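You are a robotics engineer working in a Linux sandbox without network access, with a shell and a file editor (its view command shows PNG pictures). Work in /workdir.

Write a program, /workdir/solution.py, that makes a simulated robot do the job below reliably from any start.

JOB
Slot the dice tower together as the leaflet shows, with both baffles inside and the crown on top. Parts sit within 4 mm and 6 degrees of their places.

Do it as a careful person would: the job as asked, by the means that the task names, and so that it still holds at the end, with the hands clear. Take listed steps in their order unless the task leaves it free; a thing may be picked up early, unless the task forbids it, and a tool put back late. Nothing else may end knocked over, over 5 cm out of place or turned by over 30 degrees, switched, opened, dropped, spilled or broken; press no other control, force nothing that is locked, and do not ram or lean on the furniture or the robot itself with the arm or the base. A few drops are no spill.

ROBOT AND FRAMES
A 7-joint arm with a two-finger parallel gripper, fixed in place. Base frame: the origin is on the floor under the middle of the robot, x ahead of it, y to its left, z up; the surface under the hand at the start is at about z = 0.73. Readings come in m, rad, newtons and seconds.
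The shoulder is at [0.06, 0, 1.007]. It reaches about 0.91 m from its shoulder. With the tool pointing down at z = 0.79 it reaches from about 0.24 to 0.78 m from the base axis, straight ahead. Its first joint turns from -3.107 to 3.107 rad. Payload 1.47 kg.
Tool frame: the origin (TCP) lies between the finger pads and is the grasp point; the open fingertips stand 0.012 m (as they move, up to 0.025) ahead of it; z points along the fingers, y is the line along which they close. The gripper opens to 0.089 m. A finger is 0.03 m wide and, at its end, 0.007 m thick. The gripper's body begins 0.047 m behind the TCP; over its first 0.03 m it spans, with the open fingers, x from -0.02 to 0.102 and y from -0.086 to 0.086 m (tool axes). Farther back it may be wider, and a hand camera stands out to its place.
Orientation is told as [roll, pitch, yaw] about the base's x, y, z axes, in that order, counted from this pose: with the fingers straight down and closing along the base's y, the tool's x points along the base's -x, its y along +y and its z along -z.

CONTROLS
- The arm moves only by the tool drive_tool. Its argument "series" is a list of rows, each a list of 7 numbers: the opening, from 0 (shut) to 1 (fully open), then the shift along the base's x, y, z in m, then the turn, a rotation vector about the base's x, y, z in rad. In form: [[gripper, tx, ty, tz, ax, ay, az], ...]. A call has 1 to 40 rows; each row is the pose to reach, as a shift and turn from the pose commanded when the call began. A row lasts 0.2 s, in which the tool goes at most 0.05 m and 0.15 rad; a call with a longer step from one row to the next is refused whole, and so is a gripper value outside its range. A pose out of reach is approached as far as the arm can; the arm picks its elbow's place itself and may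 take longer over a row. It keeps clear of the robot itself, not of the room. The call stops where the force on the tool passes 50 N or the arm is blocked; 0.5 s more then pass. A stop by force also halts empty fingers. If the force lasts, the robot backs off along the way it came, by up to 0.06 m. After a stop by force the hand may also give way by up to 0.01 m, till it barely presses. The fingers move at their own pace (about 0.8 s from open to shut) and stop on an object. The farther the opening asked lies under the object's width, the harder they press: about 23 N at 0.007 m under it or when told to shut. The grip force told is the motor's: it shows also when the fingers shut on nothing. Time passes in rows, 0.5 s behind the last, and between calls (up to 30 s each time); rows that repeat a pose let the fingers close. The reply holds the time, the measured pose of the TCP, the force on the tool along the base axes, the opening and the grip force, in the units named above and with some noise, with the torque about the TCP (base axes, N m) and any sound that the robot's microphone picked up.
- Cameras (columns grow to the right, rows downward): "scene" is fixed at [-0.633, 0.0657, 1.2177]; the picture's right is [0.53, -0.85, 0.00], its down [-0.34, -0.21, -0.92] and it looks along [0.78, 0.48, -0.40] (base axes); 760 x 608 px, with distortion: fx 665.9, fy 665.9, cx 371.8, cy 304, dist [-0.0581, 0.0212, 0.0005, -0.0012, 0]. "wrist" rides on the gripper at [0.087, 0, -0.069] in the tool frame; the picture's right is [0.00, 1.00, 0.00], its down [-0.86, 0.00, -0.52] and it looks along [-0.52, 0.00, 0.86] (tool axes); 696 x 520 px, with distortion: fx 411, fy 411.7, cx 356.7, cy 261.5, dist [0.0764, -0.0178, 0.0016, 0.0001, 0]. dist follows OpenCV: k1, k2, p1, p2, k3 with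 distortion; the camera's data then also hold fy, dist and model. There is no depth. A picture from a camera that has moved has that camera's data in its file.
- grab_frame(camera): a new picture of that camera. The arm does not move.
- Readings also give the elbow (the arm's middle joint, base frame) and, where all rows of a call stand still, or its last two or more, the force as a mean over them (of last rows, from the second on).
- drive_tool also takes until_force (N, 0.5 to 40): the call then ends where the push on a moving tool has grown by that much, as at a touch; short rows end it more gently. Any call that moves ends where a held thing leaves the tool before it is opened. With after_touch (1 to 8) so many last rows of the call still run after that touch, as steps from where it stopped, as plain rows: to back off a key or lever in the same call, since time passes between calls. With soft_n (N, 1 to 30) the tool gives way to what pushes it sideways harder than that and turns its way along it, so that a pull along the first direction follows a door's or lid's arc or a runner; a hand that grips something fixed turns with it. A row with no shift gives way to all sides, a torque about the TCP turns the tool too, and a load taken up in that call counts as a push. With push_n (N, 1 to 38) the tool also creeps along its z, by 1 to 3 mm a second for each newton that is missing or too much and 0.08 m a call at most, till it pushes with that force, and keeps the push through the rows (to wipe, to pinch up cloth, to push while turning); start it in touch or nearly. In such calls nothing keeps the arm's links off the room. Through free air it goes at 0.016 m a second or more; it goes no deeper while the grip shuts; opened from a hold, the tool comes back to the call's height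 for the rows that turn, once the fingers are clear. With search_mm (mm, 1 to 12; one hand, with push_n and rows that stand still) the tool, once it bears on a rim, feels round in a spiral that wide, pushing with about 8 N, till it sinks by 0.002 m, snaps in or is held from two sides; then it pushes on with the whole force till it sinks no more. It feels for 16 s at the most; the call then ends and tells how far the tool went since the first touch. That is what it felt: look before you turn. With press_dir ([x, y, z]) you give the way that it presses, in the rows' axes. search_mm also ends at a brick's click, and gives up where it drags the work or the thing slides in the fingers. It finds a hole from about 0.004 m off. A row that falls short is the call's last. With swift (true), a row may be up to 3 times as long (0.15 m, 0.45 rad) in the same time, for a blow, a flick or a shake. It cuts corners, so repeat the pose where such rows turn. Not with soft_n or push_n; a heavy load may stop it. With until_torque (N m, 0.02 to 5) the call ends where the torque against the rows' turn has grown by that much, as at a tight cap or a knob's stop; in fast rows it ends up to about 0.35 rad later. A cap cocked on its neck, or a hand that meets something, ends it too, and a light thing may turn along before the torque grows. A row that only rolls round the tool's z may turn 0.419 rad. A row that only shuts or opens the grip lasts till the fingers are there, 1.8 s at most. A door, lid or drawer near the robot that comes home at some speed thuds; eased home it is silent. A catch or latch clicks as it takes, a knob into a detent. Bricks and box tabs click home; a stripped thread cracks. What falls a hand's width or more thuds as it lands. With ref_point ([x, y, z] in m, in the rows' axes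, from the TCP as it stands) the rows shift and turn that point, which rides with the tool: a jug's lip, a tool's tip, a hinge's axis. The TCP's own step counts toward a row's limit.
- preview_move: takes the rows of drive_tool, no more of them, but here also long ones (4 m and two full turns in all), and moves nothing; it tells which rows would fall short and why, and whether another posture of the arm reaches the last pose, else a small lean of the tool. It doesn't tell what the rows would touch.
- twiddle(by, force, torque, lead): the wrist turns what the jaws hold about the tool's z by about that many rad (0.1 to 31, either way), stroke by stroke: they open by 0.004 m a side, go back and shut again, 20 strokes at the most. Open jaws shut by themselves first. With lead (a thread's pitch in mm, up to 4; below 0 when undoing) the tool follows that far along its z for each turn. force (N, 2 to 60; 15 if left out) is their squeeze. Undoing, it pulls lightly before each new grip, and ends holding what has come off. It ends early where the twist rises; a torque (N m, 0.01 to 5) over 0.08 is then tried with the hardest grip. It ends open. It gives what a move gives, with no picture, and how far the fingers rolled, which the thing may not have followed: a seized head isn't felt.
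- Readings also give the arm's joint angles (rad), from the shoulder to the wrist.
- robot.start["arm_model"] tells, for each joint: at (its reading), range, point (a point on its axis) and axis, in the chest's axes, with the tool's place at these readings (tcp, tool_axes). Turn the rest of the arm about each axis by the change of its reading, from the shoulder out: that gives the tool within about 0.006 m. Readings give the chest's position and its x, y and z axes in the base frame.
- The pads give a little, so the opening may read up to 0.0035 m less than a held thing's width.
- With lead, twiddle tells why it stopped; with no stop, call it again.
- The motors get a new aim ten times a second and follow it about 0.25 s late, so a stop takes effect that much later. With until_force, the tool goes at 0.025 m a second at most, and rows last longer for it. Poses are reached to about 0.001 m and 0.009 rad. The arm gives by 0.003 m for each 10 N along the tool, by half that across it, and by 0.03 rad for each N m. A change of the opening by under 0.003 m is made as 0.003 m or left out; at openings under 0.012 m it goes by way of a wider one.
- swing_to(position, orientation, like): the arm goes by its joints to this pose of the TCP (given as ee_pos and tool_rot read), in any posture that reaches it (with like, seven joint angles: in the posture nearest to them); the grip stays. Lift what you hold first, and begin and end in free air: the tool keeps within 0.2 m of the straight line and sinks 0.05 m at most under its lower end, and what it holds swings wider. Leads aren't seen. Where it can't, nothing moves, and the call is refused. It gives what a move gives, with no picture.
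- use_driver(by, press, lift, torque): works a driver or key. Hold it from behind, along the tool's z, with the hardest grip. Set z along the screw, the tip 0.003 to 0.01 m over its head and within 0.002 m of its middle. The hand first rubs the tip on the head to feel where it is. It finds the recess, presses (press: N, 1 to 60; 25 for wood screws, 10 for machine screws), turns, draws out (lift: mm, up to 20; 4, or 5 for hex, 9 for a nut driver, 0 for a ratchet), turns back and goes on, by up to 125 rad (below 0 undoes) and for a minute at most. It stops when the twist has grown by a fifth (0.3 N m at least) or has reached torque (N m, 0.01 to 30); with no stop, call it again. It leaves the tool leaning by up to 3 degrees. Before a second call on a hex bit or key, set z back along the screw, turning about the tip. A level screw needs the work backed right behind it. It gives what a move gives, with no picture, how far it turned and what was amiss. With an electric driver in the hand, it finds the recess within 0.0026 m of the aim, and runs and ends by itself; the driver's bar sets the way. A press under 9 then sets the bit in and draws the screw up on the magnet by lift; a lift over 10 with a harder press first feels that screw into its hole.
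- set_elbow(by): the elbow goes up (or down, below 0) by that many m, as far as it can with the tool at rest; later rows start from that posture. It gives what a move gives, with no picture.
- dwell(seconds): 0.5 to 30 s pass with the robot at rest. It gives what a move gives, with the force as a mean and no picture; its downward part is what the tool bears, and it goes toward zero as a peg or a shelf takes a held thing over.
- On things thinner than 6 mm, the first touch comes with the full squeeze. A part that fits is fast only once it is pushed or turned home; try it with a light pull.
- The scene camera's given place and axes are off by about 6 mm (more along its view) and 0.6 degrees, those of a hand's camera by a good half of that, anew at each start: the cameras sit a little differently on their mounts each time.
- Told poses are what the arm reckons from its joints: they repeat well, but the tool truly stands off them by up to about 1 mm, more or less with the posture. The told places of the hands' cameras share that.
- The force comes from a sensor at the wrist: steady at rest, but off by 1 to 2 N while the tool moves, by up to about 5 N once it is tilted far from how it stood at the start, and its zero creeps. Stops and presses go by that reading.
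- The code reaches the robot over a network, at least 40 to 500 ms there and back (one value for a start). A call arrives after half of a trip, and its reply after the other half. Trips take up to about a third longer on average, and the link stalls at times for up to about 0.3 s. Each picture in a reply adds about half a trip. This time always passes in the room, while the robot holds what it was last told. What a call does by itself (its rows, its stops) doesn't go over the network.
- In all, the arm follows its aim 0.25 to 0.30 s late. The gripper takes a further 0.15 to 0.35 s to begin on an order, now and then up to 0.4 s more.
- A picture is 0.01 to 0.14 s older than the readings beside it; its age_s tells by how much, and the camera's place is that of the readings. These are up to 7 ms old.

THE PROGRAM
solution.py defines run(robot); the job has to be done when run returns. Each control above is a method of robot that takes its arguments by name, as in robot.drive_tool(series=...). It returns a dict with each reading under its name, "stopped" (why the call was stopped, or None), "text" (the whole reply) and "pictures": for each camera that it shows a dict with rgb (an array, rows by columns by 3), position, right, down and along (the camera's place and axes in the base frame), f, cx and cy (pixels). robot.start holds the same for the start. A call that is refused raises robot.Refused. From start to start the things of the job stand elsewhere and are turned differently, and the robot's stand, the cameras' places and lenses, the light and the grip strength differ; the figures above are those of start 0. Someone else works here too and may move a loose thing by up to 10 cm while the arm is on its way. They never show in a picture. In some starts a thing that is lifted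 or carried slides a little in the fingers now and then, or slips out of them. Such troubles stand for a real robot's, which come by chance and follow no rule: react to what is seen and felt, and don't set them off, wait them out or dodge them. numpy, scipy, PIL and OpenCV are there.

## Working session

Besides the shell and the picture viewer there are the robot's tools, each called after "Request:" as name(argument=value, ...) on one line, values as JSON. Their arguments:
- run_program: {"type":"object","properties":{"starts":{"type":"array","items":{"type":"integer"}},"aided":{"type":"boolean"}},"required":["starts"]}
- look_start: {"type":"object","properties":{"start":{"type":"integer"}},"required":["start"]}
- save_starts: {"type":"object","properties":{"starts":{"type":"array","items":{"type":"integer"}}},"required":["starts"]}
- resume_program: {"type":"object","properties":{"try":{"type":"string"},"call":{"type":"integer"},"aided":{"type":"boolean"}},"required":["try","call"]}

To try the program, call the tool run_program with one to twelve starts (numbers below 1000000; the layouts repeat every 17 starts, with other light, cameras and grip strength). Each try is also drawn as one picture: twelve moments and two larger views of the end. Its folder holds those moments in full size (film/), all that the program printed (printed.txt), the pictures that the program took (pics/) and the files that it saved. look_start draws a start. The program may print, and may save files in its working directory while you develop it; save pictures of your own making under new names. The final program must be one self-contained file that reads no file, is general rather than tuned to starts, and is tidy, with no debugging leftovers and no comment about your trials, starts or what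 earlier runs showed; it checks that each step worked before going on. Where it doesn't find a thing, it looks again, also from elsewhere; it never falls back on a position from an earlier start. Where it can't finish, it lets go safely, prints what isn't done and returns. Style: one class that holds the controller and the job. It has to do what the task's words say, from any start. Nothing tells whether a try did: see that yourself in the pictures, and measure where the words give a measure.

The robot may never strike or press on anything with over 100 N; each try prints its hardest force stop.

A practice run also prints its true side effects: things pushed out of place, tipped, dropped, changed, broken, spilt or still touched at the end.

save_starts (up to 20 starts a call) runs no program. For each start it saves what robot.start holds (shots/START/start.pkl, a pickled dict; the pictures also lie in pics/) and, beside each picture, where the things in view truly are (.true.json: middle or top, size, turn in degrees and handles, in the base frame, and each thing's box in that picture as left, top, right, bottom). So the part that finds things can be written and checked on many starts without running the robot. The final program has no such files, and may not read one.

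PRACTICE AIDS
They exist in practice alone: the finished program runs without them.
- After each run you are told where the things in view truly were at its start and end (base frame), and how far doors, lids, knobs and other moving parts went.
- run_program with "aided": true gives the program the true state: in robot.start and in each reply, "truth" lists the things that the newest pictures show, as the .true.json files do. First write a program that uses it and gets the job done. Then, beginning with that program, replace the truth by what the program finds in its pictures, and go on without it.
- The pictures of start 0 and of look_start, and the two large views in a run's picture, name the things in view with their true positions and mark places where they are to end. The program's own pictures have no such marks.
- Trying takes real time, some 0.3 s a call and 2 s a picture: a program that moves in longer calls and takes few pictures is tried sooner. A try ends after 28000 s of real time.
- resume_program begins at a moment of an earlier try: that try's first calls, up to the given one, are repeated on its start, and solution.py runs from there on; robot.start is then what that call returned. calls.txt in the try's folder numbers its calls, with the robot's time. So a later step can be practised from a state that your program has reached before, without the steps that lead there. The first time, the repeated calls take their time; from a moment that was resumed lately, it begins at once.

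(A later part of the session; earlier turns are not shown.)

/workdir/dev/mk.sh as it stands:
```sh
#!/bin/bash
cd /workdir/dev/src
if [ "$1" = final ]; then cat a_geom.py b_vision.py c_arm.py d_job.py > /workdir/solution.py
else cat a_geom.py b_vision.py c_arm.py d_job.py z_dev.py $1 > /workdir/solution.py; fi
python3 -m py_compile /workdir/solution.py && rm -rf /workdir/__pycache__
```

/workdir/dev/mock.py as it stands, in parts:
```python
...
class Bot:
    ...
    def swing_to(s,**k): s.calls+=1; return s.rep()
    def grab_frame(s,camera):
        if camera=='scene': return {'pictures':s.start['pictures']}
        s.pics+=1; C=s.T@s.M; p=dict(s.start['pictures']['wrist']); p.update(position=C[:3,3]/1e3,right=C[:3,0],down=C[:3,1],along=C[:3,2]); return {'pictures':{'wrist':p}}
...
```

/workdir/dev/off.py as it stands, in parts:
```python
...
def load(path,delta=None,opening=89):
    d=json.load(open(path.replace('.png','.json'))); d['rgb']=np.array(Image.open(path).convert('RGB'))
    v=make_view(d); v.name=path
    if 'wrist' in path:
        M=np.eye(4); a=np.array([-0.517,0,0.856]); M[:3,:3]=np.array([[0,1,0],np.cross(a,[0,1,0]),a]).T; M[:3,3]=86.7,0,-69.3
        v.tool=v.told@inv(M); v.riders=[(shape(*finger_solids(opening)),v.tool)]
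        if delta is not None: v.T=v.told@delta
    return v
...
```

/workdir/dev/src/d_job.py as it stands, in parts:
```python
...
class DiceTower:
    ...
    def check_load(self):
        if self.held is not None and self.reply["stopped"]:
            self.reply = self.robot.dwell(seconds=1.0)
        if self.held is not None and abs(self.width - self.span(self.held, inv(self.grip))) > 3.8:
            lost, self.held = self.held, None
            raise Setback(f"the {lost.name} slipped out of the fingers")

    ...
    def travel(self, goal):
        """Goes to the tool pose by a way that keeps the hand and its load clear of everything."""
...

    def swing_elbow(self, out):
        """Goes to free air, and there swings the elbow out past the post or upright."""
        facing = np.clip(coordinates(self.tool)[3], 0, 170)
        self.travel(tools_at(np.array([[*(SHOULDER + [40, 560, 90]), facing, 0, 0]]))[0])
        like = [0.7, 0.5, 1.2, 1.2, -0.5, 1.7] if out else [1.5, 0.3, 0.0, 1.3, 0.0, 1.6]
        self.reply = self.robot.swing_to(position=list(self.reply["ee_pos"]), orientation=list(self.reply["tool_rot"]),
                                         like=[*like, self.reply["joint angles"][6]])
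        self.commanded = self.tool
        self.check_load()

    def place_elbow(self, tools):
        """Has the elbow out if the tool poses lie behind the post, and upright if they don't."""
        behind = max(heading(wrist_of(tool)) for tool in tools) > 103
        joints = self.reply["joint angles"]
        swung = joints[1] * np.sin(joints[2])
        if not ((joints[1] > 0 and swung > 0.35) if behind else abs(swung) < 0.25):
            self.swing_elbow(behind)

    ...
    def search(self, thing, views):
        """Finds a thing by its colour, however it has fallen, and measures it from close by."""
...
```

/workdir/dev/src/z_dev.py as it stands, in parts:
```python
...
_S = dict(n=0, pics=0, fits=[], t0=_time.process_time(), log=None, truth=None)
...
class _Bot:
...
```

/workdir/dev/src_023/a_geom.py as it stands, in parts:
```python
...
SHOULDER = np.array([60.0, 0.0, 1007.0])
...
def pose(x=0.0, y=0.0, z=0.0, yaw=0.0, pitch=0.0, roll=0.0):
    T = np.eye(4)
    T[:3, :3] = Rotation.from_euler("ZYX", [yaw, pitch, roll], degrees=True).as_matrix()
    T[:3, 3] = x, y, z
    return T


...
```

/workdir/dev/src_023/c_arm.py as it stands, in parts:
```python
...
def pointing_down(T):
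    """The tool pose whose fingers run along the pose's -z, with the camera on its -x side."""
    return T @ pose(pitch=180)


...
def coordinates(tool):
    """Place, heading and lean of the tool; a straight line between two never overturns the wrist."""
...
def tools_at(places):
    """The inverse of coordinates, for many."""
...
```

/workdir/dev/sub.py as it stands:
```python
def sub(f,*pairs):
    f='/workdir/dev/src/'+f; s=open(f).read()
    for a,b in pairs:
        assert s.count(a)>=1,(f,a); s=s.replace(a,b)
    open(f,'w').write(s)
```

View /workdir/runs/025_start66/film.png

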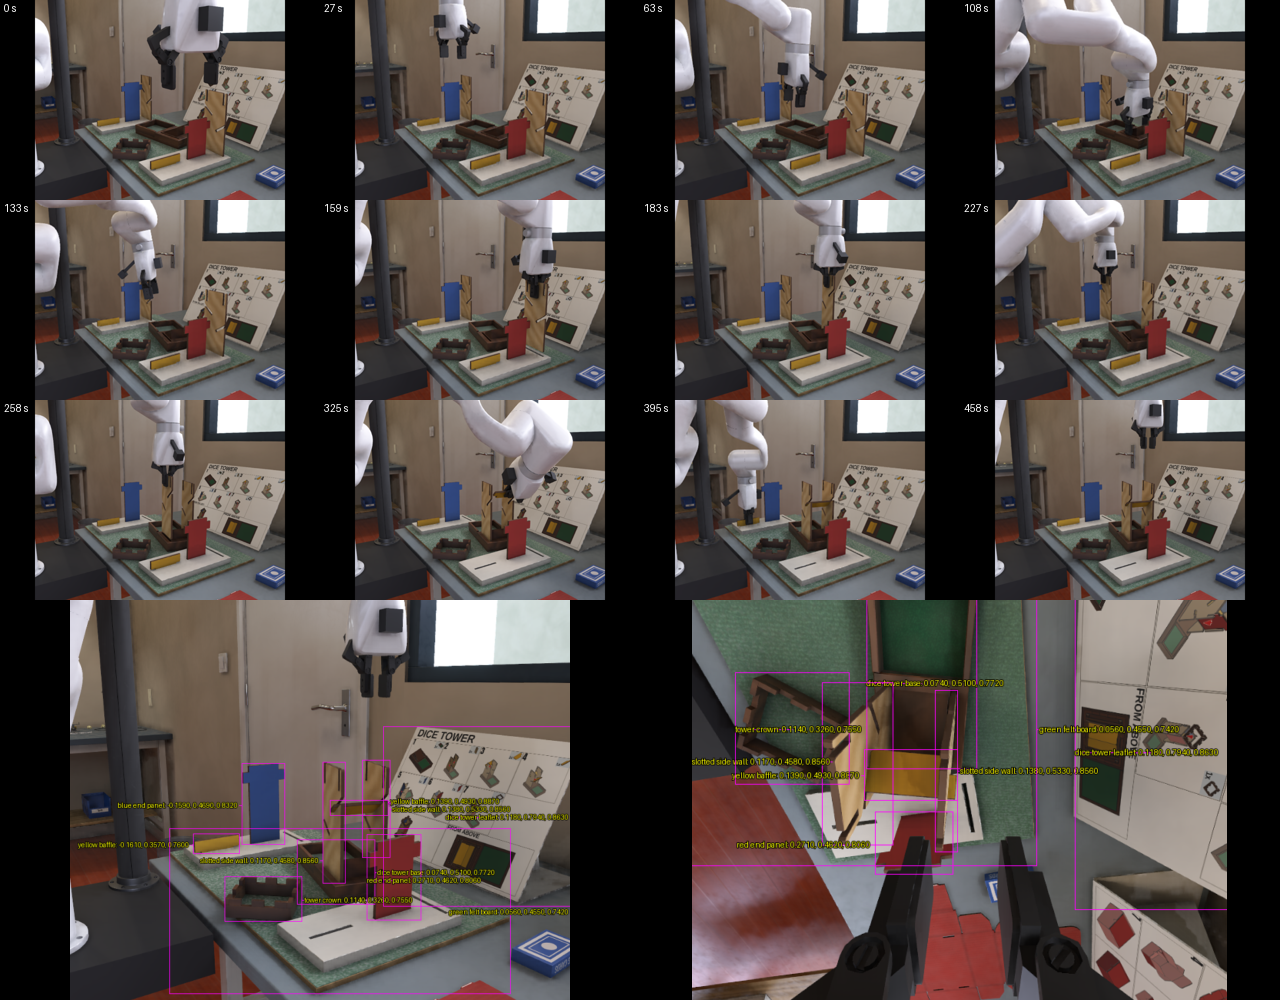

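```bash
cd /workdir/dev; cat src/c_arm.py
```

```text
# ---------------------------------------------------------------- the arm's reach and ways

def told_tool(reply):
    T = pose(*np.multiply(reply["ee_pos"], 1e3))
    T[:3, :3] = Rotation.from_euler("xyz", reply["tool_rot"]).as_matrix() @ DOWN
    return T


def pointing_down(T):
    """The tool pose whose fingers run along the pose's -z, with the camera on its -x side."""
    return T @ pose(pitch=180)


def wrist_of(tools):
    """The middle of the wrist, from the shoulder."""
    return tools[..., :3, 3] - 246.8 * tools[..., :3, 2] - SHOULDER


def reach_margin(tools):
    """How far the tool poses are from a stretched arm, a folded arm, the last joint's stops and the post."""
    axis, wrist = tools[..., :3, 2], wrist_of(tools)
    along = (wrist * axis).sum(-1)
    outward = wrist - along[..., None] * axis
    twist = np.degrees(np.arctan2((tools[..., :3, 1] * outward).sum(-1), (tools[..., :3, 0] * outward).sum(-1)))
    return np.min([648.8 - np.hypot(along, norm(outward, axis=-1) - 76),
                   norm(wrist[..., :2], axis=-1) - 215, 4 * (172 - np.abs(twist)),
                   4 * (130 - np.degrees(np.arctan2(wrist[..., 1], wrist[..., 0])))], axis=0)


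def coordinates(tool):
    """Place, heading and lean of the tool; a straight line between two never overturns the wrist."""
    lean = np.cross(-UP, tool[:3, 2])
    lean *= np.degrees(np.arccos(np.clip(-tool[2, 2], -1, 1))) / (norm(lean) + 1e-12)
    camera = heading(Rotation.from_rotvec(-lean, degrees=True).apply(tool[:3, 0]))
    outward = heading(wrist_of(tool))
    return np.r_[tool[:3, 3], outward + wrap(camera - outward), lean[:2]]


def tools_at(places):
    """The inverse of coordinates, for many."""
    zero = np.zeros(len(places))
    turn = Rotation.from_rotvec(np.c_[places[:, 4:], zero], degrees=True) * Rotation.from_rotvec(
        np.c_[zero, zero, places[:, 3] - 180], degrees=True)
    tools = np.tile(np.eye(4), (len(places), 1, 1))
    tools[:, :3, :3], tools[:, :3, 3] = turn.as_matrix() @ DOWN, places[:, :3]
    return tools


def between(a, b, shift, turn, eased=False):
    """Tool poses from coordinates a (left out) to b, in steps of at most shift and turn."""
    steps = max(norm(b[:3] - a[:3]) / shift, (abs(b[3] - a[3]) + norm(b[4:] - a[4:])) / turn)
    count = int(steps * 1.5 + 2 if eased else steps + 1)
    share = np.arange(1, count + 1) / count
    return tools_at(a + np.outer(share * share * (3 - 2 * share) if eased else share, b - a))


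def box_distance(points, box):
    excess = np.maximum(box[0] - points, points - box[1])
    return norm(excess.clip(0), axis=-1) + excess.max(-1).clip(None, 0)


def room(world, obstacles, limit):
    """For each set of points, how near they come to the table or the obstacles."""
    nearest = np.minimum(world[..., 2].min(1) - TABLE, limit)
    for form, T in obstacles:
        hull = carry(T, np.array(list(itertools.product(*form.hull.T))))
        near = ((world > hull.min(0) - limit) & (world < hull.max(0) + limit)).all(-1)
        if near.any():
            local = carry(inv(T), world[near])
            distance = np.min([box_distance(local, box) for box in form.boxes], axis=0)
            np.minimum.at(nearest, np.nonzero(near)[0], distance)
    return nearest


def clearance(poses, points, obstacles, limit=40.0):
    """For each pose, the room about the points that ride with it."""
    world = points @ poses[:, :3, :3].transpose(0, 2, 1) + poses[:, None, :3, 3]
    return room(world.astype(np.float32), obstacles, limit)


def forearms(tools):
    """Points in the forearm from the wrist's bend on, for each tool pose, with the elbow at its highest."""
    axis, wrist = tools[:, :3, 2], wrist_of(tools)
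    toward = -wrist
    for _ in range(2):
        bend = wrist + 76 * unit(np.cross(axis, np.cross(toward, axis)))
        length, back = norm(bend, axis=1, keepdims=True), -unit(bend)
        cosine = ((length ** 2 + 351 ** 2 - 298 ** 2) / (2 * 351 * length)).clip(-1, 1)
        toward = back * cosine + unit(UP - back[:, 2:] * back) * np.sqrt(1 - cosine ** 2)
    return SHOULDER + np.stack([bend + along * toward for along in (0, 50, 100, 150)], axis=1)


def arm_clearance(tools, points, obstacles, limit=40.0):
    """The room about the points that ride with the tool, and about the forearm, which swings round the post."""
    low = [(form, T) for form, T in obstacles if form.hull[1, 2] < POST_HEIGHT]
    return np.minimum(clearance(tools, points, obstacles, limit),
                      room(forearms(tools), low, limit + FOREARM_RADIUS) - FOREARM_RADIUS)


def find_way(start, goal, points, obstacles, margin, seed=0):
    """Corners of a short way that stays in reach and keeps the margin, or None."""
    random = np.random.default_rng(seed)
    ends = np.array([coordinates(start), coordinates(goal)])
    end_tools = np.array([start, goal])
    end_room = arm_clearance(end_tools, points, obstacles) - 1.5
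    least_reach = min(8.0, reach_margin(end_tools).min() - 2)
    nodes = list(ends)
    for end, tool in zip(ends, end_tools):
        for way in (UP, -tool[:3, 2]):
            nodes += [end + np.r_[way * distance, 0, 0, 0] for distance in (25, 60, 110, 170, 240)]
        for _ in range(40):
            nodes.append(end + np.r_[random.normal(0, 70, 2), random.uniform(0, 50), 0, 0, 0])
    for _ in range(200):
        along, turned = np.clip(random.uniform(-0.2, 1.2, 2), 0, 1)
        node = ends[0] + (ends[1] - ends[0]) * np.repeat([along, turned], 3)
        nodes.append(node + np.r_[random.normal(0, 60, 2), random.uniform(0, 220), 0, 0, 0])
    nodes = np.array(nodes)

    def free(tools):
        from_ends = norm(tools[:, None, :3, 3] - ends[:, :3], axis=2)
        needed = np.minimum(margin, (end_room + 0.2 * (from_ends - 25).clip(0)).min(1))
        return (reach_margin(tools) > least_reach) & (arm_clearance(tools, points, obstacles) > needed)

    if free(between(*ends, 10, 4)).all():
        return ends
    nodes = np.vstack([ends, nodes[2:][free(tools_at(nodes[2:]))]])
    cost = norm((nodes[:, None] - nodes) * [1, 1, 1, 1.5, 3, 3], axis=2) + 40
    checked = set()
    for _ in range(400):
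        previous = dijkstra(cost, indices=1, return_predecessors=True)[1]
        route = [0]
        while route[-1] > 1 or len(route) == 1:
            route.append(previous[route[-1]])
        if route[-1] < 0:
            return None
        for i, j in zip(route, route[1:]):
            if (i, j) not in checked and not free(between(nodes[i], nodes[j], 10, 4)).all():
                cost[i, j] = cost[j, i] = 0
                break
            checked.add((i, j))
        else:
            return nodes[route]
    return None
```

```bash
cd /workdir/dev; cat > jj.py <<'E'
import glob,re,json,sys
for run in sorted(glob.glob('/workdir/runs/*')):
    try: L=open(run+'/log.txt').read().split('\n')
    except Exception: continue
    if run.split('/')[-1]<sys.argv[1]: continue
    out=[]
    for l in L:
        m=re.search(r'#(\d+) .* J(\[.*?\])',l)
        if m:
            J=json.loads(m.group(2).replace(' ',','))
            if abs(J[2])>1.75 or (J[1]<0 and abs(J[2])>1.2): out.append((int(m.group(1)),J[:3]))
    if out: print(run.split('/')[-1],len(out),out[:3],max(abs(j[2]) for _,j in out))
E
python3 jj.py 013; grep -n "POST\|SHOULDER =" src/a_geom.py | head; grep -h "swing_to" ../runs/02[25]*/log.txt | grep -v REFUSED | sed 's/.*J\[/[/' | awk '{print $1,$2,$3}' | sort | uniq -c | sort -rn | head -20
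```

```text
013_start20 3 [(207, [-0.8, 0.3, 2.2]), (209, [-1.3, -0.6, 2.2]), (211, [-0.9, -0.5, 2.1])] 2.2
014_start25 5 [(23, [-0.5, -0.4, 1.8]), (26, [-0.9, -0.5, 2.1]), (195, [-0.8, 0.4, 2.2])] 2.2
014_start26 1 [(92, [0.3, 0.8, 1.8])] 1.8
014_start28 2 [(66, [0.3, 0.8, 1.9]), (187, [0.1, 0.4, 1.9])] 1.9
014_start30 1 [(15, [0.8, 1.0, 1.8])] 1.8
014_start32 26 [(17, [0.4, -0.1, 1.4]), (23, [-0.3, -0.4, 1.6]), (26, [-0.0, -0.4, 1.3])] 2.4
014_start33 6 [(14, [0.2, 0.6, 1.8]), (15, [0.3, 1.0, 2.1]), (47, [0.1, 0.2, 1.8])] 2.2
015_start28 3 [(68, [0.3, 0.8, 1.9]), (126, [0.1, 0.4, 1.9]), (238, [0.2, 0.5, 1.9])] 1.9
015_start31 3 [(213, [-0.7, 0.3, 2.1]), (215, [-1.5, -0.7, 2.3]), (217, [-1.0, -0.5, 2.1])] 2.3
015_start32 7 [(17, [0.4, -0.1, 1.4]), (23, [-0.3, -0.4, 1.6]), (26, [-0.9, -0.5, 2.1])] 2.2
016_start25 19 [(23, [-0.5, -0.4, 1.8]), (26, [-0.9, -0.5, 2.1]), (245, [0.1, 0.6, 1.8])] 2.5
016_start30 1 [(15, [0.8, 1.0, 1.8])] 1.8
017_start25 6 [(23, [-0.5, -0.4, 1.8]), (26, [-0.9, -0.5, 2.1]), (84, [-0.3, -0.4, 1.6])] 2.7
018_start30 4 [(15, [0.8, 1.0, 1.8]), (327, [-0.2, 0.5, 2.2]), (329, [-0.5, 0.2, 2.2])] 2.2
018_start33 31 [(14, [0.2, 0.6, 1.8]), (15, [0.3, 1.0, 2.1]), (17, [0.8, 0.9, 1.8])] 2.1
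019_start33 6 [(14, [0.2, 0.6, 1.8]), (15, [0.3, 1.0, 2.1]), (17, [0.8, 0.9, 1.8])] 2.1
020_start25 68 [(62, [-0.4, -0.4, 1.6]), (64, [-1.1, -0.5, 2.3]), (65, [-1.4, -0.8, 2.6])] 2.7
022_start37 30 [(29, [-0.2, 0.4, 2.0]), (52, [-0.4, -0.4, 1.6]), (54, [-0.9, -0.5, 2.1])] 2.2
022_start41 8 [(503, [0.5, -0.1, 1.3]), (505, [0.3, -0.2, 1.4]), (506, [0.2, -0.2, 1.4])] 2.0
022_start42 6 [(111, [0.2, -0.3, 1.3]), (237, [-0.7, -0.4, 1.8]), (242, [-1.3, -0.7, 2.2])] 2.2
022_start48 3 [(200, [-0.7, 0.3, 2.1]), (202, [-1.5, -0.7, 2.3]), (204, [-0.9, -0.5, 2.1])] 2.3
023_start49 2 [(17, [0.5, -0.1, 1.3]), (23, [-0.3, -0.4, 1.6])] 1.6
023_start50 2 [(12, [0.3, 0.6, 1.8]), (13, [0.4, 1.0, 2.0])] 2.0
023_start59 1 [(23, [-0.6, -0.4, 1.8])] 1.8
025_start62 2 [(71, [0.3, 0.8, 1.9]), (214, [-0.1, 0.3, 2.0])] 2.0
025_start65 3 [(221, [-0.7, 0.3, 2.1]), (223, [-1.5, -0.7, 2.3]), (225, [-1.0, -0.5, 2.2])] 2.3
025_start66 17 [(44, [0.0, 0.7, 1.8]), (93, [-0.3, 0.2, 1.9]), (96, [-0.3, 0.2, 1.9])] 3.0
025_start67 6 [(12, [0.3, 0.6, 1.8]), (13, [0.4, 1.0, 2.1]), (237, [0.5, 0.6, 1.8])] 2.2
025_start70 2 [(15, [0.8, 1.0, 1.8]), (17, [0.9, 1.1, 1.8])] 1.8
025_start71 3 [(208, [-0.8, 0.3, 2.2]), (210, [-1.4, -0.7, 2.2]), (212, [-0.9, -0.5, 2.1])] 2.2
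19:SHOULDER = np.array([60.0, 0.0, 1007.0])
20:POST, POST_HEIGHT = (-105.0, 175.0), 900.0
     48 [0.8 0.5 1.0
     46 [0.8 0.5 1.1
     29 [1.4 0.3 0.1
     24 [1.5 0.3 0.1
     12 [1.5 0.3 0.0
      8 [0.9 0.4 0.9
      8 [0.8 0.5 0.9
      7 [1.4 0.3 0.2
      4 [1.5 0.3 -0.0
      4 [1.3 0.3 0.2
      3 [1.3 0.3 0.3
      2 [1.6 0.3 -0.1
      2 [1.2 0.3 0.4
      2 [0.9 0.5 0.9
      2 [0.7 0.5 1.1
      1 [1.2 0.4 0.4
      1 [0.9 0.4 0.8
      1 [0.8 0.4 0.9
      1 [0.7 0.6 1.2
```

```bash
cd /workdir/dev; sed -n 155,170p ../runs/025_start66/calls.txt | cut -c1-200; sed -n 1,60p ../runs/025_start67/log.txt | cut -c1-200 | sed -n 30,60p
```

```text
155 397.9 s drive_tool
156 398.0 s grab_frame
157 398.2 s grab_frame
158 407.9 s drive_tool
159 413.0 s drive_tool
160 417.9 s drive_tool
161 419.3 s drive_tool
162 420.7 s drive_tool
163 422.1 s drive_tool
164 423.4 s drive_tool
165 429.4 s drive_tool
166 435.1 s drive_tool
167 436.8 s drive_tool
168 438.4 s drive_tool
169 440.0 s dwell
170 441.7 s drive_tool
    fit56 survey board+base+second s+second s+lower ba+lower ba+blue end+red end +crown v[11] share 0.76 n 3007 step [-3.86 0.16 4.87 -0.18 0.54 0.01]
      board [15.2, 475.3, 738.6, 0.0, 0.0, 0.0]
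      base [13.1, 530.3, 739.1, -0.0, 0.0, -0.0]
      crown [-32.8, 394.3, 738.7, 84.4, -0.1, 0.1]
> site_base cpu 34
> take base cpu 35
     plan cost 20 grasp [-58.0, 0.0, 52.0, -0.0, 0.0, 180.0] tool [-45.0, 530.0, 791.0, -0.0, -0.0, 0.0] -> [86.0, 531.0, 791.0, 166.0, 0.0, 0.0] out [0.0, 0.0, 50.0]
  #24 t93 9  [100.1 559.7 1097.3] F[0.2 0.1 0.2] w88.7 J[0.8 0.5 1.1 1.2 -0.5 1.6 1.8] sw77  
  #25 t95 swing_to  [99.4 559.7 1097.4] F[0.2 0.1 0.3] w88.7 J[1.4 0.3 0.2 1.2 -0.1 1.6 1.5] sw11  
  #26 t97 3  [99.7 559.7 1097.4] F[0.0 -0.3 0.0] w84.7 J[1.4 0.3 0.2 1.2 -0.1 1.6 1.5] sw11  
  #27 t100 12  [-44.8 530.6 855.9] F[0.0 -0.2 0.0] w84.7 J[1.5 0.4 0.3 1.9 -0.1 0.9 1.9] sw26  
    fit57 approach base v[12] share 0.16 n 545 step [-1.22 -0.37 0.19 -0.01 -0.0 -0.08]
!! SETBACK the base isn't where it was
> regroup cpu 35
> put_back cpu 35
  #29 t101 3  [-44.6 530.6 856.1] F[0.2 -0.2 0.0] w88.7 J[1.5 0.4 0.3 1.9 -0.1 0.9 1.9] sw26  
  #30 t104 12  [-43.6 530.5 906.3] F[0.2 0.3 -0.4] w88.7 J[1.5 0.3 0.3 1.8 -0.1 1.0 1.8] sw22  
  #31 t107 11  [100.2 559.9 1097.1] F[0.1 0.1 -0.2] w88.7 J[1.3 0.3 0.2 1.3 -0.1 1.6 1.5] sw14  
  #32 t108 swing_to  [100.6 559.9 1097.1] F[0.2 -0.2 -0.1] w88.7 J[1.5 0.3 0.0 1.3 -0.0 1.6 1.5] sw3  
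> survey cpu 35
  #33 t109 3  [100.4 559.9 1097.1] F[0.2 -0.2 -0.1] w88.7 J[1.5 0.3 0.0 1.3 -0.0 1.6 1.5] sw3  
  #34 t112 9  [231.8 472.5 1031.3] F[0.0 -0.1 -0.3] w88.7 J[1.4 0.1 -0.1 1.8 -0.2 1.3 1.7] sw-1  
  #36 t119 32  [12.6 400.7 1159.9] F[0.0 0.3 0.5] w88.7 J[1.8 -0.7 -0.1 2.4 -0.1 0.9 0.1] sw15  
  #38 t127 35  [41.7 313.9 1027.1] F[0.3 0.2 -0.2] w88.7 J[1.2 -0.6 0.3 2.4 0.2 1.3 2.2] sw-70  
  #40 t133 25  [-3.2 397.8 1036.3] F[0.3 -0.3 -0.1] w88.7 J[1.6 -0.3 0.1 2.1 0.0 1.3 0.2] sw-10  
  #41 t139 25  [-45.4 475.1 1043.8] F[0.0 0.0 -0.1] w88.7 J[1.7 0.0 0.1 1.8 -0.0 1.3 -1.8] sw1  
  #43 t142 10  [100.6 560.1 1096.8] F[0.2 -0.2 -0.1] w88.7 J[1.6 0.3 -0.1 1.3 0.0 1.6 -1.5] sw-6  
  #44 t144 swing_to  [100.7 559.9 1096.7] F[0.1 -0.1 -0.2] w88.7 J[0.8 0.5 0.9 1.2 -0.4 1.6 -1.3] sw61  
  #45 t147 12  [-154.4 470.2 1037.2] F[0.1 -0.4 -0.4] w88.7 J[0.7 0.3 1.2 1.7 0.1 1.3 -1.5] sw71  
    hand_eye [2.08, -4.32, -4.74, -0.34, 0.16, 0.04]
    fit58 survey board v[13 14 15 16 17] share 0.62 n 1175 step [0.07 0.19 0.04 -0.0 0.0 0.03]
```

```bash
cd /workdir/dev; grep -n "^      base\|^      crown\|^      board" ../runs/025_start67/log.txt | head -8
python3 - <<'E'
from sub import sub
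sub('d_job.py',('''    def swing_elbow(self, out):
        """Goes to free air, and there swings the elbow out past the post or upright."""
        facing = np.clip(coordinates(self.tool)[3], 0, 170)
        self.travel(tools_at(np.array([[*(SHOULDER + [40, 560, 90]), facing, 0, 0]]))[0])
        like = [0.7, 0.5, 1.2, 1.2, -0.5, 1.7] if out else [1.5, 0.3, 0.0, 1.3, 0.0, 1.6]
        self.reply = self.robot.swing_to(position=list(self.reply["ee_pos"]), orientation=list(self.reply["tool_rot"]),
                                         like=[*like, self.reply["joint angles"][6]])
        self.commanded = self.tool
        self.check_load()
''','''    def swing(self, like):
        """Changes the arm's posture while the tool stays where it is."""
        self.reply = self.robot.swing_to(position=list(self.reply["ee_pos"]), orientation=list(self.reply["tool_rot"]),
                                         like=[*like, self.reply["joint angles"][6]])
        self.commanded = self.tool
        self.check_load()

    def swing_elbow(self, out):
        """Goes to free air, and there swings the elbow out past the post or upright."""
        facing = np.clip(coordinates(self.tool)[3], 0, 170)
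        rise, reaches = (90, (560, 474)) if self.held is None else (190, (520, 446))
        far, near = tools_at(np.array([[*(SHOULDER + [40, reach, rise]), facing, 0, 0] for reach in reaches]))
        self.travel(far)
        if self.reply["joint angles"][1] < 0:
            # A shoulder that has turned over can only turn back where the upper arm stands upright.
            self.travel(near)
            self.swing([1.5, 0.0, 0.0, 1.5, 0.0, 1.5])
            self.travel(far)
        self.swing([0.7, 0.5, 1.2, 1.2, -0.5, 1.7] if out else [1.5, 0.3, 0.0, 1.3, 0.0, 1.6])
'''),('''        if not ((joints[1] > 0 and swung > 0.35) if behind else abs(swung) < 0.25):
''','''        if abs(joints[2]) > 1.7 or not ((joints[1] > 0 and swung > 0.35) if behind else abs(swung) < 0.25):
'''))
E
./mk.sh; ls *.py *.sh; cat src/y_drop.py
```

```text
31:      board [15.2, 475.3, 738.6, 0.0, 0.0, 0.0]
32:      base [13.1, 530.3, 739.1, -0.0, 0.0, -0.0]
33:      crown [-32.8, 394.3, 738.7, 84.4, -0.1, 0.1]
79:      board [15.3, 475.5, 738.6, 0.1, 0.0, 0.0]
80:      base [31.3, 585.7, 739.2, 0.4, 0.0, -0.0]
81:      crown [-32.8, 394.4, 738.8, 84.4, -0.2, 0.0]
111:      board [15.3, 475.5, 738.6, 0.1, 0.0, 0.0]
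112:      base [30.3, 546.0, 739.1, 166.2, -0.2, -0.2]
az.py
ba.py
br.py
cam.py
col.py
explore_base.py
fv.py
fw.py
ins.sh
jj.py
lay.py
lg.sh
lv.py
mk.sh
mk2.sh
mk_masks.py
mkd.sh
ml_new.py
ml_old.py
ml_prep.py
ml_show.py
mock.py
mont.py
o1.py
off.py
p1.py
p2.py
p3.py
pl.py
q1.py
q2.py
q3.py
r1.py
r2.py
r3.py
r4.py
r5.py
s1.py
s2.py
s3.py
s4.py
se.py
se2.py
shape.py
sl.py
st.py
strips.py
sub.py
sv.py
t1.py
t2.py
t3.py
t4.py
t5.py
x1.py
x2.py

# ---- practice only: lets chosen parts go during their first carry
DROPS=__DROPS__; SEED=__SEED__; MOST_SETBACKS=20
_dd=DiceTower.drive
def _drop(self,tools,**k):
    if 'rng' not in _S:
        _S['rng']=np.random.default_rng(int(self.robot.start['pictures']['scene']['rgb'].sum())+SEED); _S['todo']=list(DROPS)
    st=[f.name for f in _tb.extract_stack()]
    key=next((d for d in _S['todo'] if self.held is not None and d in self.held.name),None)
    if key and 'travel' in st and 'put_back' not in st and 'retrieve' not in st and len(tools)>6:
        _S['todo'].remove(key); n=int(min(len(tools),30)*_S['rng'].uniform(0.15,0.8))
        _dd(self,tools[:n],**k); _p('DROP(%s %s)'%(key,np.round(carry(inv(self.board.T)@self.tool@self.grip,self.held.shape.hull.mean(0))).astype(int).tolist()))
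        self.reply=self.robot.drive_tool(series=[[(self.width+9)/89,0,0,0,0,0,0]]*4)
        _dd(self,np.array([self.commanded]*3)); return _dd(self,tools[n:],**k)
    return _dd(self,tools,**k)
DiceTower.drive=_drop
```

```bash
cd /workdir/dev; cat > src/y_res.py <<'E'

def run(robot):
    first=robot.start
    pic=robot.grab_frame(camera='wrist')
    bot=_Bot(robot); bot.start=dict(first,pictures=pic['pictures'])
    job=_S['job']=DiceTower(bot)
    _S['names']={id(t.shape):t.name for t in (job.board,job.base,*job.parts)}; _S['names'][id(job.leaflet)]='leaflet'
    job.opening=0; job.held=job.parts[3]; job.grip=inv(pointing_down(pose(0,0,3,180)))
    for out in (False,True,False):
        job.swing_elbow(out); print(np.round(job.reply['joint angles'],2), job.reply['ee_pos'])
E
./mk.sh y_res.py
```

```text
(no output)
```

Request:
resume_program(try="025_start66", call=160)

```text
start 66: the program crashed; ended at 428 s after 6 calls; force stops 0; side effects: dt baffle0 is still touched; picture: runs/026_start66/film.png
truly, at the start (base frame, m): dice tower base middle [0.05, 0.501, 0.772], turned -168.0 degrees; slotted side wall middle [-0.158, 0.539, 0.844], turned -1.0 degrees; slotted side wall middle [0.272, 0.531, 0.844], turned -1.0 degrees; yellow baffle middle [-0.161, 0.357, 0.76], turned -1.0 degrees; yellow baffle middle [0.269, 0.35, 0.76], turned -1.0 degrees; blue end panel middle [-0.159, 0.469, 0.832], turned -1.0 degrees; red end panel middle [0.27, 0.462, 0.806], turned -1.0 degrees; tower crown middle [0.114, 0.326, 0.755], turned 49.0 degrees; red mailer left front ear middle [0.562, 0.311, 0.731], turned to -0.0 degrees (shut 90.0, open 0.0); red mailer left inner wall middle [0.476, 0.402, 0.731], turned to 0.0 degrees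 (shut 90.0, open 0.0); red mailer left wall top middle [0.513, 0.402, 0.731], turned to 0.0 degrees (shut 90.0, open 0.0); red mailer left outer wall middle [0.551, 0.402, 0.731], turned to -0.0 degrees (shut 90.0, open 0.0); red mailer front wall middle [0.683, 0.31, 0.731], turned to 0.0 degrees (shut 90.0, open 0.0); red mailer left back ear middle [0.562, 0.494, 0.731], turned to 0.0 degrees (shut 90.0, open 0.0); red mailer middle [0.683, 0.403, 0.731], turned 0.0 degrees; blue card deck middle [0.458, 0.58, 0.739], turned 4.0 degrees
truly, at the end (base frame, m): dice tower base middle [0.074, 0.51, 0.772], turned 165.0 degrees; slotted side wall middle [0.117, 0.458, 0.856], turned 165.0 degrees; slotted side wall middle [0.138, 0.534, 0.856], turned 165.0 degrees; yellow baffle middle [0.099, 0.52, 1.174], turned -154.0 degrees; yellow baffle middle [0.139, 0.493, 0.887], turned 165.0 degrees; blue end panel middle [-0.159, 0.469, 0.832], turned -1.0 degrees; red end panel middle [0.271, 0.462, 0.806], turned -1.0 degrees; tower crown middle [0.114, 0.326, 0.755], turned 49.0 degrees
truly, parts that move: red mailer left front ear turns from 90 (shut) to 0 (open) degrees: -0 at the start, -0 to -0 on the way, -0 at the end; red mailer left inner wall turns from 90 (shut) to 0 (open) degrees: 0 at the start, 0 to 0 on the way, 0 at the end; red mailer left wall top turns from 90 (shut) to 0 (open) degrees: 0 at the start, 0 to 0 on the way, 0 at the end; red mailer left outer wall turns from 90 (shut) to 0 (open) degrees: -0 at the start, -0 to -0 on the way, -0 at the end; red mailer front wall turns from 90 (shut) to 0 (open) degrees: 0 at the start, 0 to 0 on the way, 0 at the end; red mailer left back ear turns from 90 (shut) to 0 (open) degrees: 0 at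 the start, 0 to 0 on the way, 0 at the end; red mailer left lid wing turns from 90 (shut) to 0 (open) degrees: 0 at the start, 0 to 0 on the way, 0 at the end
Traceback (most recent call last):
  File "solution.py", line 1679, in run
    job.swing_elbow(out); print(np.round(job.reply['joint angles'],2), job.reply['ee_pos'])
    ~~~~~~~~~~~~~~~^^^^^
  File "solution.py", line 825, in swing_elbow
    self.swing([0.7, 0.5, 1.2, 1.2, -0.5, 1.7] if out else [1.5, 0.3, 0.0, 1.3, 0.0, 1.6])
    ~~~~~~~~~~^^^^^^^^^^^^^^^^^^^^^^^^^^^^^^^^^^^^^^^^^^^^^^^^^^^^^^^^^^^^^^^^^^^^^^^^^^^^
  File "solution.py", line 809, in swing
    self.reply = self.robot.swing_to(position=list(self.reply["ee_pos"]), orientation=list(self.reply["tool_rot"]),
                 ~~~~~~~~~~~~~~~~~~~^^^^^^^^^^^^^^^^^^^^^^^^^^^^^^^^^^^^^^^^^^^^^^^^^^^^^^^^^^^^^^^^^^^^^^^^^^^^^^^
  File "solution.py", line 1587, in g
    try: r=f(**kw)
           ~^^^^^^
Refused: it found no way there; nothing moved
```

```bash
cd /workdir/dev; cat ../runs/026_start66/log.txt; python3 - <<'E'
import pickle,glob
f=sorted(glob.glob('/workdir/shots/*/start.pkl'))[0]
s=pickle.load(open(f,'rb'))
import json; print(f); print(s['arm_model'])
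E
```

```text
  #1 t420 8  [99.8 520.6 1197.2] F[-0.2 -0.2 -0.9] w5.9 J[-1.2 -0.4 2.5 1.0 0.2 1.9 -0.7] sw-31  
  #2 t422 6  [99.8 445.6 1197.0] F[-0.1 0.0 -0.9] w5.9 J[-1.0 0.0 2.4 1.4 -0.0 1.8 -0.5] sw1  
  #3 t426 swing_to  [100.2 445.5 1196.9] F[-0.2 -0.2 -1.0] w5.9 J[-1.0 0.0 2.4 1.4 -0.0 1.8 -0.5] sw1  
  #4 t428 6  [99.3 520.1 1197.3] F[-0.1 -0.4 -1.2] w5.9 J[-1.2 -0.4 2.4 0.9 0.3 1.9 -0.7] sw-36  
  REFUSED swing_to it found no way there; nothing moved
/workdir/shots/0/start.pkl
{'at': [2.01551, -0.13265, 0.01379, 1.78757, 0.00175, 1.48685, -1.11212], 'range': [[-3.05433, 3.05433], [-2.02458, 2.05949], [-3.05433, 3.05433], [-0.05236, 3.15905], [-3.05433, 3.05433], [-1.65806, 3.10669], [-3.05433, 3.05433]], 'point': [[0.06, 0.0, 0.0], [0.06, 0.0, 0.0], [0.0767, -0.035, 0.2904], [0.0536, 0.0117, 0.2974], [-0.1004, 0.3235, 0.3458], [-0.1004, 0.3235, 0.3458], [-0.134, 0.3917, 0.2488]], 'axis': [[0.0, 0.0, 1.0], [-0.9027, -0.4302, 0.0], [0.0569, -0.1193, 0.9912], [-0.8967, -0.4426, -0.0018], [-0.4409, 0.8936, -0.0841], [-0.8968, -0.4424, 0.0], [0.0001, -0.0002, -1.0]], 'slides': [False, False, False, False, False, False, False], 'tcp': [-0.134, 0.3916, 0.099], 'tool_axes': [[-1.0, 0.0004, -0.0001], [0.0004, 1.0, -0.0002], [0.0001, -0.0002, -1.0]]}
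```

```bash
cd /workdir/dev; cat > src/y_res.py <<'E'

def run(robot):
    first=robot.start
    pic=robot.grab_frame(camera='wrist')
    bot=_Bot(robot); bot.start=dict(first,pictures=pic['pictures'])
    job=_S['job']=DiceTower(bot)
    _S['names']={id(t.shape):t.name for t in (job.board,job.base,*job.parts)}; _S['names'][id(job.leaflet)]='leaflet'
    job.opening=0; job.held=job.parts[3]; job.grip=inv(pointing_down(pose(0,0,3,180)))
    facing = np.clip(coordinates(job.tool)[3], 0, 170)
    def go(r,z=190): job.travel(tools_at(np.array([[*(SHOULDER + [40, r, z]), facing, 0, 0]]))[0]); print('at',r,z,np.round(job.reply['joint angles'],2))
    def sw(like):
        try: job.swing(list(like)); print(' like',np.round(like,2),'->',np.round(job.reply['joint angles'],2), job.reply['text'][-200:].replace('\n',' | ') if 0 else '')
        except robot.Refused as e: print(' like',np.round(like,2),'refused',e)
    go(446)
    for _ in range(4):
        J=np.array(job.reply['joint angles'][:6]); d=np.clip(J[2],-0.7,0.7); sw(J+[d,0,-d,0,0,0])
    print(job.reply['text'])
    go(520)
    sw([1.5, 0.3, 0.0, 1.3, 0.0, 1.6])
    sw([0.7, 0.5, 1.2, 1.2, -0.5, 1.7])
    sw([1.5, 0.3, 0.0, 1.3, 0.0, 1.6])
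E
./mk.sh y_res.py
```

```text
(no output)
```

Request:
resume_program(try="025_start66", call=160)

```text
start 66: the program ran to its end; ended at 430 s after 10 calls; force stops 0; side effects: dt baffle0 is still touched; picture: runs/027_start66/film.png
truly, at the start (base frame, m): dice tower base middle [0.05, 0.501, 0.772], turned -168.0 degrees; slotted side wall middle [-0.158, 0.539, 0.844], turned -1.0 degrees; slotted side wall middle [0.272, 0.531, 0.844], turned -1.0 degrees; yellow baffle middle [-0.161, 0.357, 0.76], turned -1.0 degrees; yellow baffle middle [0.269, 0.35, 0.76], turned -1.0 degrees; blue end panel middle [-0.159, 0.469, 0.832], turned -1.0 degrees; red end panel middle [0.27, 0.462, 0.806], turned -1.0 degrees; tower crown middle [0.114, 0.326, 0.755], turned 49.0 degrees; red mailer left front ear middle [0.562, 0.311, 0.731], turned to -0.0 degrees (shut 90.0, open 0.0); red mailer left inner wall middle [0.476, 0.402, 0.731], turned to 0.0 degrees (shut 90.0, open 0.0); red mailer left wall top middle [0.513, 0.402, 0.731], turned to 0.0 degrees (shut 90.0, open 0.0); red mailer left outer wall middle [0.551, 0.402, 0.731], turned to -0.0 degrees (shut 90.0, open 0.0); red mailer front wall middle [0.683, 0.31, 0.731], turned to 0.0 degrees (shut 90.0, open 0.0); red mailer left back ear middle [0.562, 0.494, 0.731], turned to 0.0 degrees (shut 90.0, open 0.0); red mailer middle [0.683, 0.403, 0.731], turned 0.0 degrees; blue card deck middle [0.458, 0.58, 0.739], turned 4.0 degrees
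truly, at the end (base frame, m): dice tower base middle [0.074, 0.51, 0.772], turned 165.0 degrees; slotted side wall middle [0.117, 0.458, 0.856], turned 165.0 degrees; slotted side wall middle [0.138, 0.534, 0.856], turned 165.0 degrees; yellow baffle middle [0.1, 0.52, 1.174], turned -154.0 degrees; yellow baffle middle [0.139, 0.493, 0.887], turned 165.0 degrees; blue end panel middle [-0.159, 0.469, 0.832], turned -1.0 degrees; red end panel middle [0.271, 0.462, 0.806], turned -1.0 degrees; tower crown middle [0.114, 0.326, 0.755], turned 49.0 degrees
truly, parts that move: red mailer left front ear turns from 90 (shut) to 0 (open) degrees: -0 at the start, -0 to -0 on the way, -0 at the end; red mailer left inner wall turns from 90 (shut) to 0 (open) degrees: 0 at the start, 0 to 0 on the way, 0 at the end; red mailer left wall top turns from 90 (shut) to 0 (open) degrees: 0 at the start, 0 to 0 on the way, 0 at the end; red mailer left outer wall turns from 90 (shut) to 0 (open) degrees: -0 at the start, -0 to -0 on the way, -0 at the end; red mailer front wall turns from 90 (shut) to 0 (open) degrees: 0 at the start, 0 to 0 on the way, 0 at the end; red mailer left back ear turns from 90 (shut) to 0 (open) degrees: 0 at the start, 0 to 0 on the way, 0 at the end
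at 446 190 [-0.92  0.    2.4   1.38  0.    1.77 -0.54]
 like [-0.22  0.    1.7   1.38  0.    1.77] -> [-0.27  0.02  1.77  1.38 -0.01  1.77 -0.52] 
 like [ 0.43  0.02  1.07  1.38 -0.01  1.77] -> [-0.28  0.01  1.77  1.37 -0.    1.77 -0.53] 
 like [ 0.42  0.01  1.07  1.37 -0.    1.77] -> [-0.28  0.01  1.77  1.37 -0.    1.77 -0.53] 
 like [ 0.42  0.01  1.07  1.37 -0.    1.77] -> [-0.28  0.01  1.77  1.37 -0.    1.77 -0.53] 
clock: 427.9
ee_pos: [0.1, 0.4468, 1.1968]
tool_rot: [-0.003, 0.0, -1.121]
ft_force: [-0.3, -0.1, -0.8]
wrist_torque: [0.0, -0.04, 0.01]
width: 0.0059
grasp_force: 27.4
joint angles: [-0.279, 0.009, 1.766, 1.374, -0.005, 1.77, -0.534]
elbow: [0.0671, 0.0519, 1.3]
chest position: [0.0002, 0.0, 1.007]
chest axes: [[1.0, 0.0, 0.0], [0.0, 1.0, 0.0], [0.0, 0.0, 1.0]]
at 520 190 [-0.99 -0.51  1.96  0.93  0.51  1.96 -0.79]
 like [1.5 0.3 0.  1.3 0.  1.6] refused it found no way there; nothing moved
 like [ 0.7  0.5  1.2  1.2 -0.5  1.7] refused it found no way there; nothing moved
 like [1.5 0.3 0.  1.3 0.  1.6] refused it found no way there; nothing moved
```

```bash
cd /workdir/dev; python3 - <<'E'
s=open('src/y_res.py').read()
i=s.index('    go(446)')
s=s[:i]+'''    go(476)
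    sw([1.5, 0.12, 0.0, 1.3, 0.0, 1.7])
    go(520)
    sw([1.5, 0.3, 0.0, 1.3, 0.0, 1.6])
    sw([0.7, 0.5, 1.2, 1.2, -0.5, 1.7])
    sw([1.5, 0.3, 0.0, 1.3, 0.0, 1.6])
    for r,z in ((476,190),(504,90)):
        for like in ([-1.4,-0.15,2.9,1.3,0,1.7],[-0.9,-0.5,2.1,1.3,0.5,1.7],[-0.4,-0.7,1.6,1.3,0.5,1.7],[-2.0,-0.5,-2.5,1.3,-0.5,1.7]):
            go(r,z); sw(like); go(r+50,z); go(r,z); sw([1.5, 0.12, 0.0, 1.4, 0.0, 1.6])
'''
open('src/y_res.py','w').write(s)
E
./mk.sh y_res.py
```

```text
(no output)
```

Request:
resume_program(try="025_start66", call=160)

```text
start 66: the program ran to its end; ended at 469 s after 47 calls; force stops 0; side effects: dt baffle0 is still touched; picture: runs/028_start66/film.png
truly, at the start (base frame, m): dice tower base middle [0.05, 0.501, 0.772], turned -168.0 degrees; slotted side wall middle [-0.158, 0.539, 0.844], turned -1.0 degrees; slotted side wall middle [0.272, 0.531, 0.844], turned -1.0 degrees; yellow baffle middle [-0.161, 0.357, 0.76], turned -1.0 degrees; yellow baffle middle [0.269, 0.35, 0.76], turned -1.0 degrees; blue end panel middle [-0.159, 0.469, 0.832], turned -1.0 degrees; red end panel middle [0.27, 0.462, 0.806], turned -1.0 degrees; tower crown middle [0.114, 0.326, 0.755], turned 49.0 degrees; red mailer left front ear middle [0.562, 0.311, 0.731], turned to -0.0 degrees (shut 90.0, open 0.0); red mailer left inner wall middle [0.476, 0.402, 0.731], turned to 0.0 degrees (shut 90.0, open 0.0); red mailer left wall top middle [0.513, 0.402, 0.731], turned to 0.0 degrees (shut 90.0, open 0.0); red mailer left outer wall middle [0.551, 0.402, 0.731], turned to -0.0 degrees (shut 90.0, open 0.0); red mailer front wall middle [0.683, 0.31, 0.731], turned to 0.0 degrees (shut 90.0, open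 0.0); red mailer left back ear middle [0.562, 0.494, 0.731], turned to 0.0 degrees (shut 90.0, open 0.0); red mailer middle [0.683, 0.403, 0.731], turned 0.0 degrees; blue card deck middle [0.458, 0.58, 0.739], turned 4.0 degrees
truly, at the end (base frame, m): dice tower base middle [0.074, 0.51, 0.772], turned 165.0 degrees; slotted side wall middle [0.117, 0.458, 0.856], turned 165.0 degrees; slotted side wall middle [0.138, 0.534, 0.856], turned 165.0 degrees; yellow baffle middle [0.099, 0.504, 1.07], turned -154.0 degrees; yellow baffle middle [0.139, 0.493, 0.887], turned 165.0 degrees; blue end panel middle [-0.159, 0.469, 0.832], turned -1.0 degrees; red end panel middle [0.271, 0.462, 0.806], turned -1.0 degrees; tower crown middle [0.114, 0.326, 0.755], turned 49.0 degrees; green felt board middle [0.056, 0.455, 0.742], turned -1.0 degrees; dice tower leaflet middle [0.118, 0.794, 0.863], turned -1.0 degrees
truly, parts that move: red mailer left front ear turns from 90 (shut) to 0 (open) degrees: -0 at the start, -0 to -0 on the way, -0 at the end; red mailer left inner wall turns from 90 (shut) to 0 (open) degrees: 0 at the start, 0 to 0 on the way, 0 at the end; red mailer left wall top turns from 90 (shut) to 0 (open) degrees: 0 at the start, 0 to 0 on the way, 0 at the end; red mailer left outer wall turns from 90 (shut) to 0 (open) degrees: -0 at the start, -0 to -0 on the way, -0 at the end; red mailer front wall turns from 90 (shut) to 0 (open) degrees: 0 at the start, 0 to 0 on the way, 0 at the end; red mailer left back ear turns from 90 (shut) to 0 (open) degrees: 0 at the start, 0 to 0 on the way, 0 at the end
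1.3  -0.38  2.57  0.91  0.22  1.9  -0.64]
at 476 190 [-1.13 -0.13  2.54  1.24  0.08  1.79 -0.59]
 like [1.5  0.12 0.   1.4  0.   1.6 ] refused it found no way there; nothing moved
at 476 190 [-1.13 -0.14  2.54  1.22  0.08  1.8  -0.59]
 like [-0.9 -0.5  2.1  1.3  0.5  1.7] -> [-0.66 -0.28  1.88  1.22  0.27  1.83 -0.72] 
at 526 190 [-1.04 -0.52  2.01  0.88  0.51  1.97 -0.78]
at 476 190 [-0.64 -0.28  1.84  1.23  0.28  1.83 -0.73]
 like [1.5  0.12 0.   1.4  0.   1.6 ] refused it found no way there; nothing moved
at 476 190 [-0.64 -0.28  1.84  1.23  0.28  1.83 -0.73]
 like [-0.4 -0.7  1.6  1.3  0.5  1.7] refused it found no way there; nothing moved
at 526 190 [-1.04 -0.53  2.    0.88  0.53  1.97 -0.78]
at 476 190 [-0.64 -0.28  1.85  1.23  0.28  1.83 -0.73]
 like [1.5  0.12 0.   1.4  0.   1.6 ] refused it found no way there; nothing moved
at 476 190 [-0.64 -0.28  1.85  1.23  0.28  1.83 -0.73]
 like [-2.  -0.5 -2.5  1.3 -0.5  1.7] refused it found no way there; nothing moved
at 526 190 [-1.04 -0.53  2.    0.88  0.52  1.97 -0.78]
at 476 190 [-0.6  -0.28  1.81  1.24  0.28  1.82 -0.73]
 like [1.5  0.12 0.   1.4  0.   1.6 ] refused it found no way there; nothing moved
at 504 90 [-0.54 -0.29  1.84  1.54  0.28  1.52 -0.73]
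 like [-1.4  -0.15  2.9   1.3   0.    1.7 ] -> [-1.27 -0.11  2.73  1.55  0.04  1.49 -0.56] 
at 554 90 [-1.22 -0.33  2.59  1.29  0.17  1.56 -0.63]
at 504 90 [-1.11 -0.12  2.56  1.54  0.07  1.5  -0.58]
 like [1.5  0.12 0.   1.4  0.   1.6 ] refused it found no way there; nothing moved
at 504 90 [-1.12 -0.12  2.56  1.54  0.07  1.5  -0.58]
 like [-0.9 -0.5  2.1  1.3  0.5  1.7] -> [-0.6  -0.25  1.92  1.54  0.23  1.52 -0.7 ] 
at 554 90 [-0.88 -0.49  2.03  1.28  0.44  1.63 -0.78]
at 504 90 [-0.6  -0.24  1.94  1.54  0.22  1.52 -0.69]
 like [1.5  0.12 0.   1.4  0.   1.6 ] refused it found no way there; nothing moved
at 504 90 [-0.61 -0.24  1.94  1.54  0.22  1.52 -0.69]
 like [-0.4 -0.7  1.6  1.3  0.5  1.7] refused it found no way there; nothing moved
at 554 90 [-0.89 -0.47  2.08  1.28  0.4   1.61 -0.77]
at 504 90 [-0.61 -0.22  1.95  1.55  0.21  1.5  -0.68]
 like [1.5  0.12 0.   1.4  0.   1.6 ] refused it found no way there; nothing moved
at 504 90 [-0.62 -0.24  1.96  1.54  0.22  1.52 -0.69]
 like [-2.  -0.5 -2.5  1.3 -0.5  1.7] refused it found no way there; nothing moved
at 554 90 [-0.9  -0.49  2.06  1.26  0.43  1.63 -0.78]
at 504 90 [-0.63 -0.24  1.96  1.54  0.22  1.52 -0.69]
 like [1.5  0.12 0.   1.4  0.   1.6 ] refused it found no way there; nothing moved
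```

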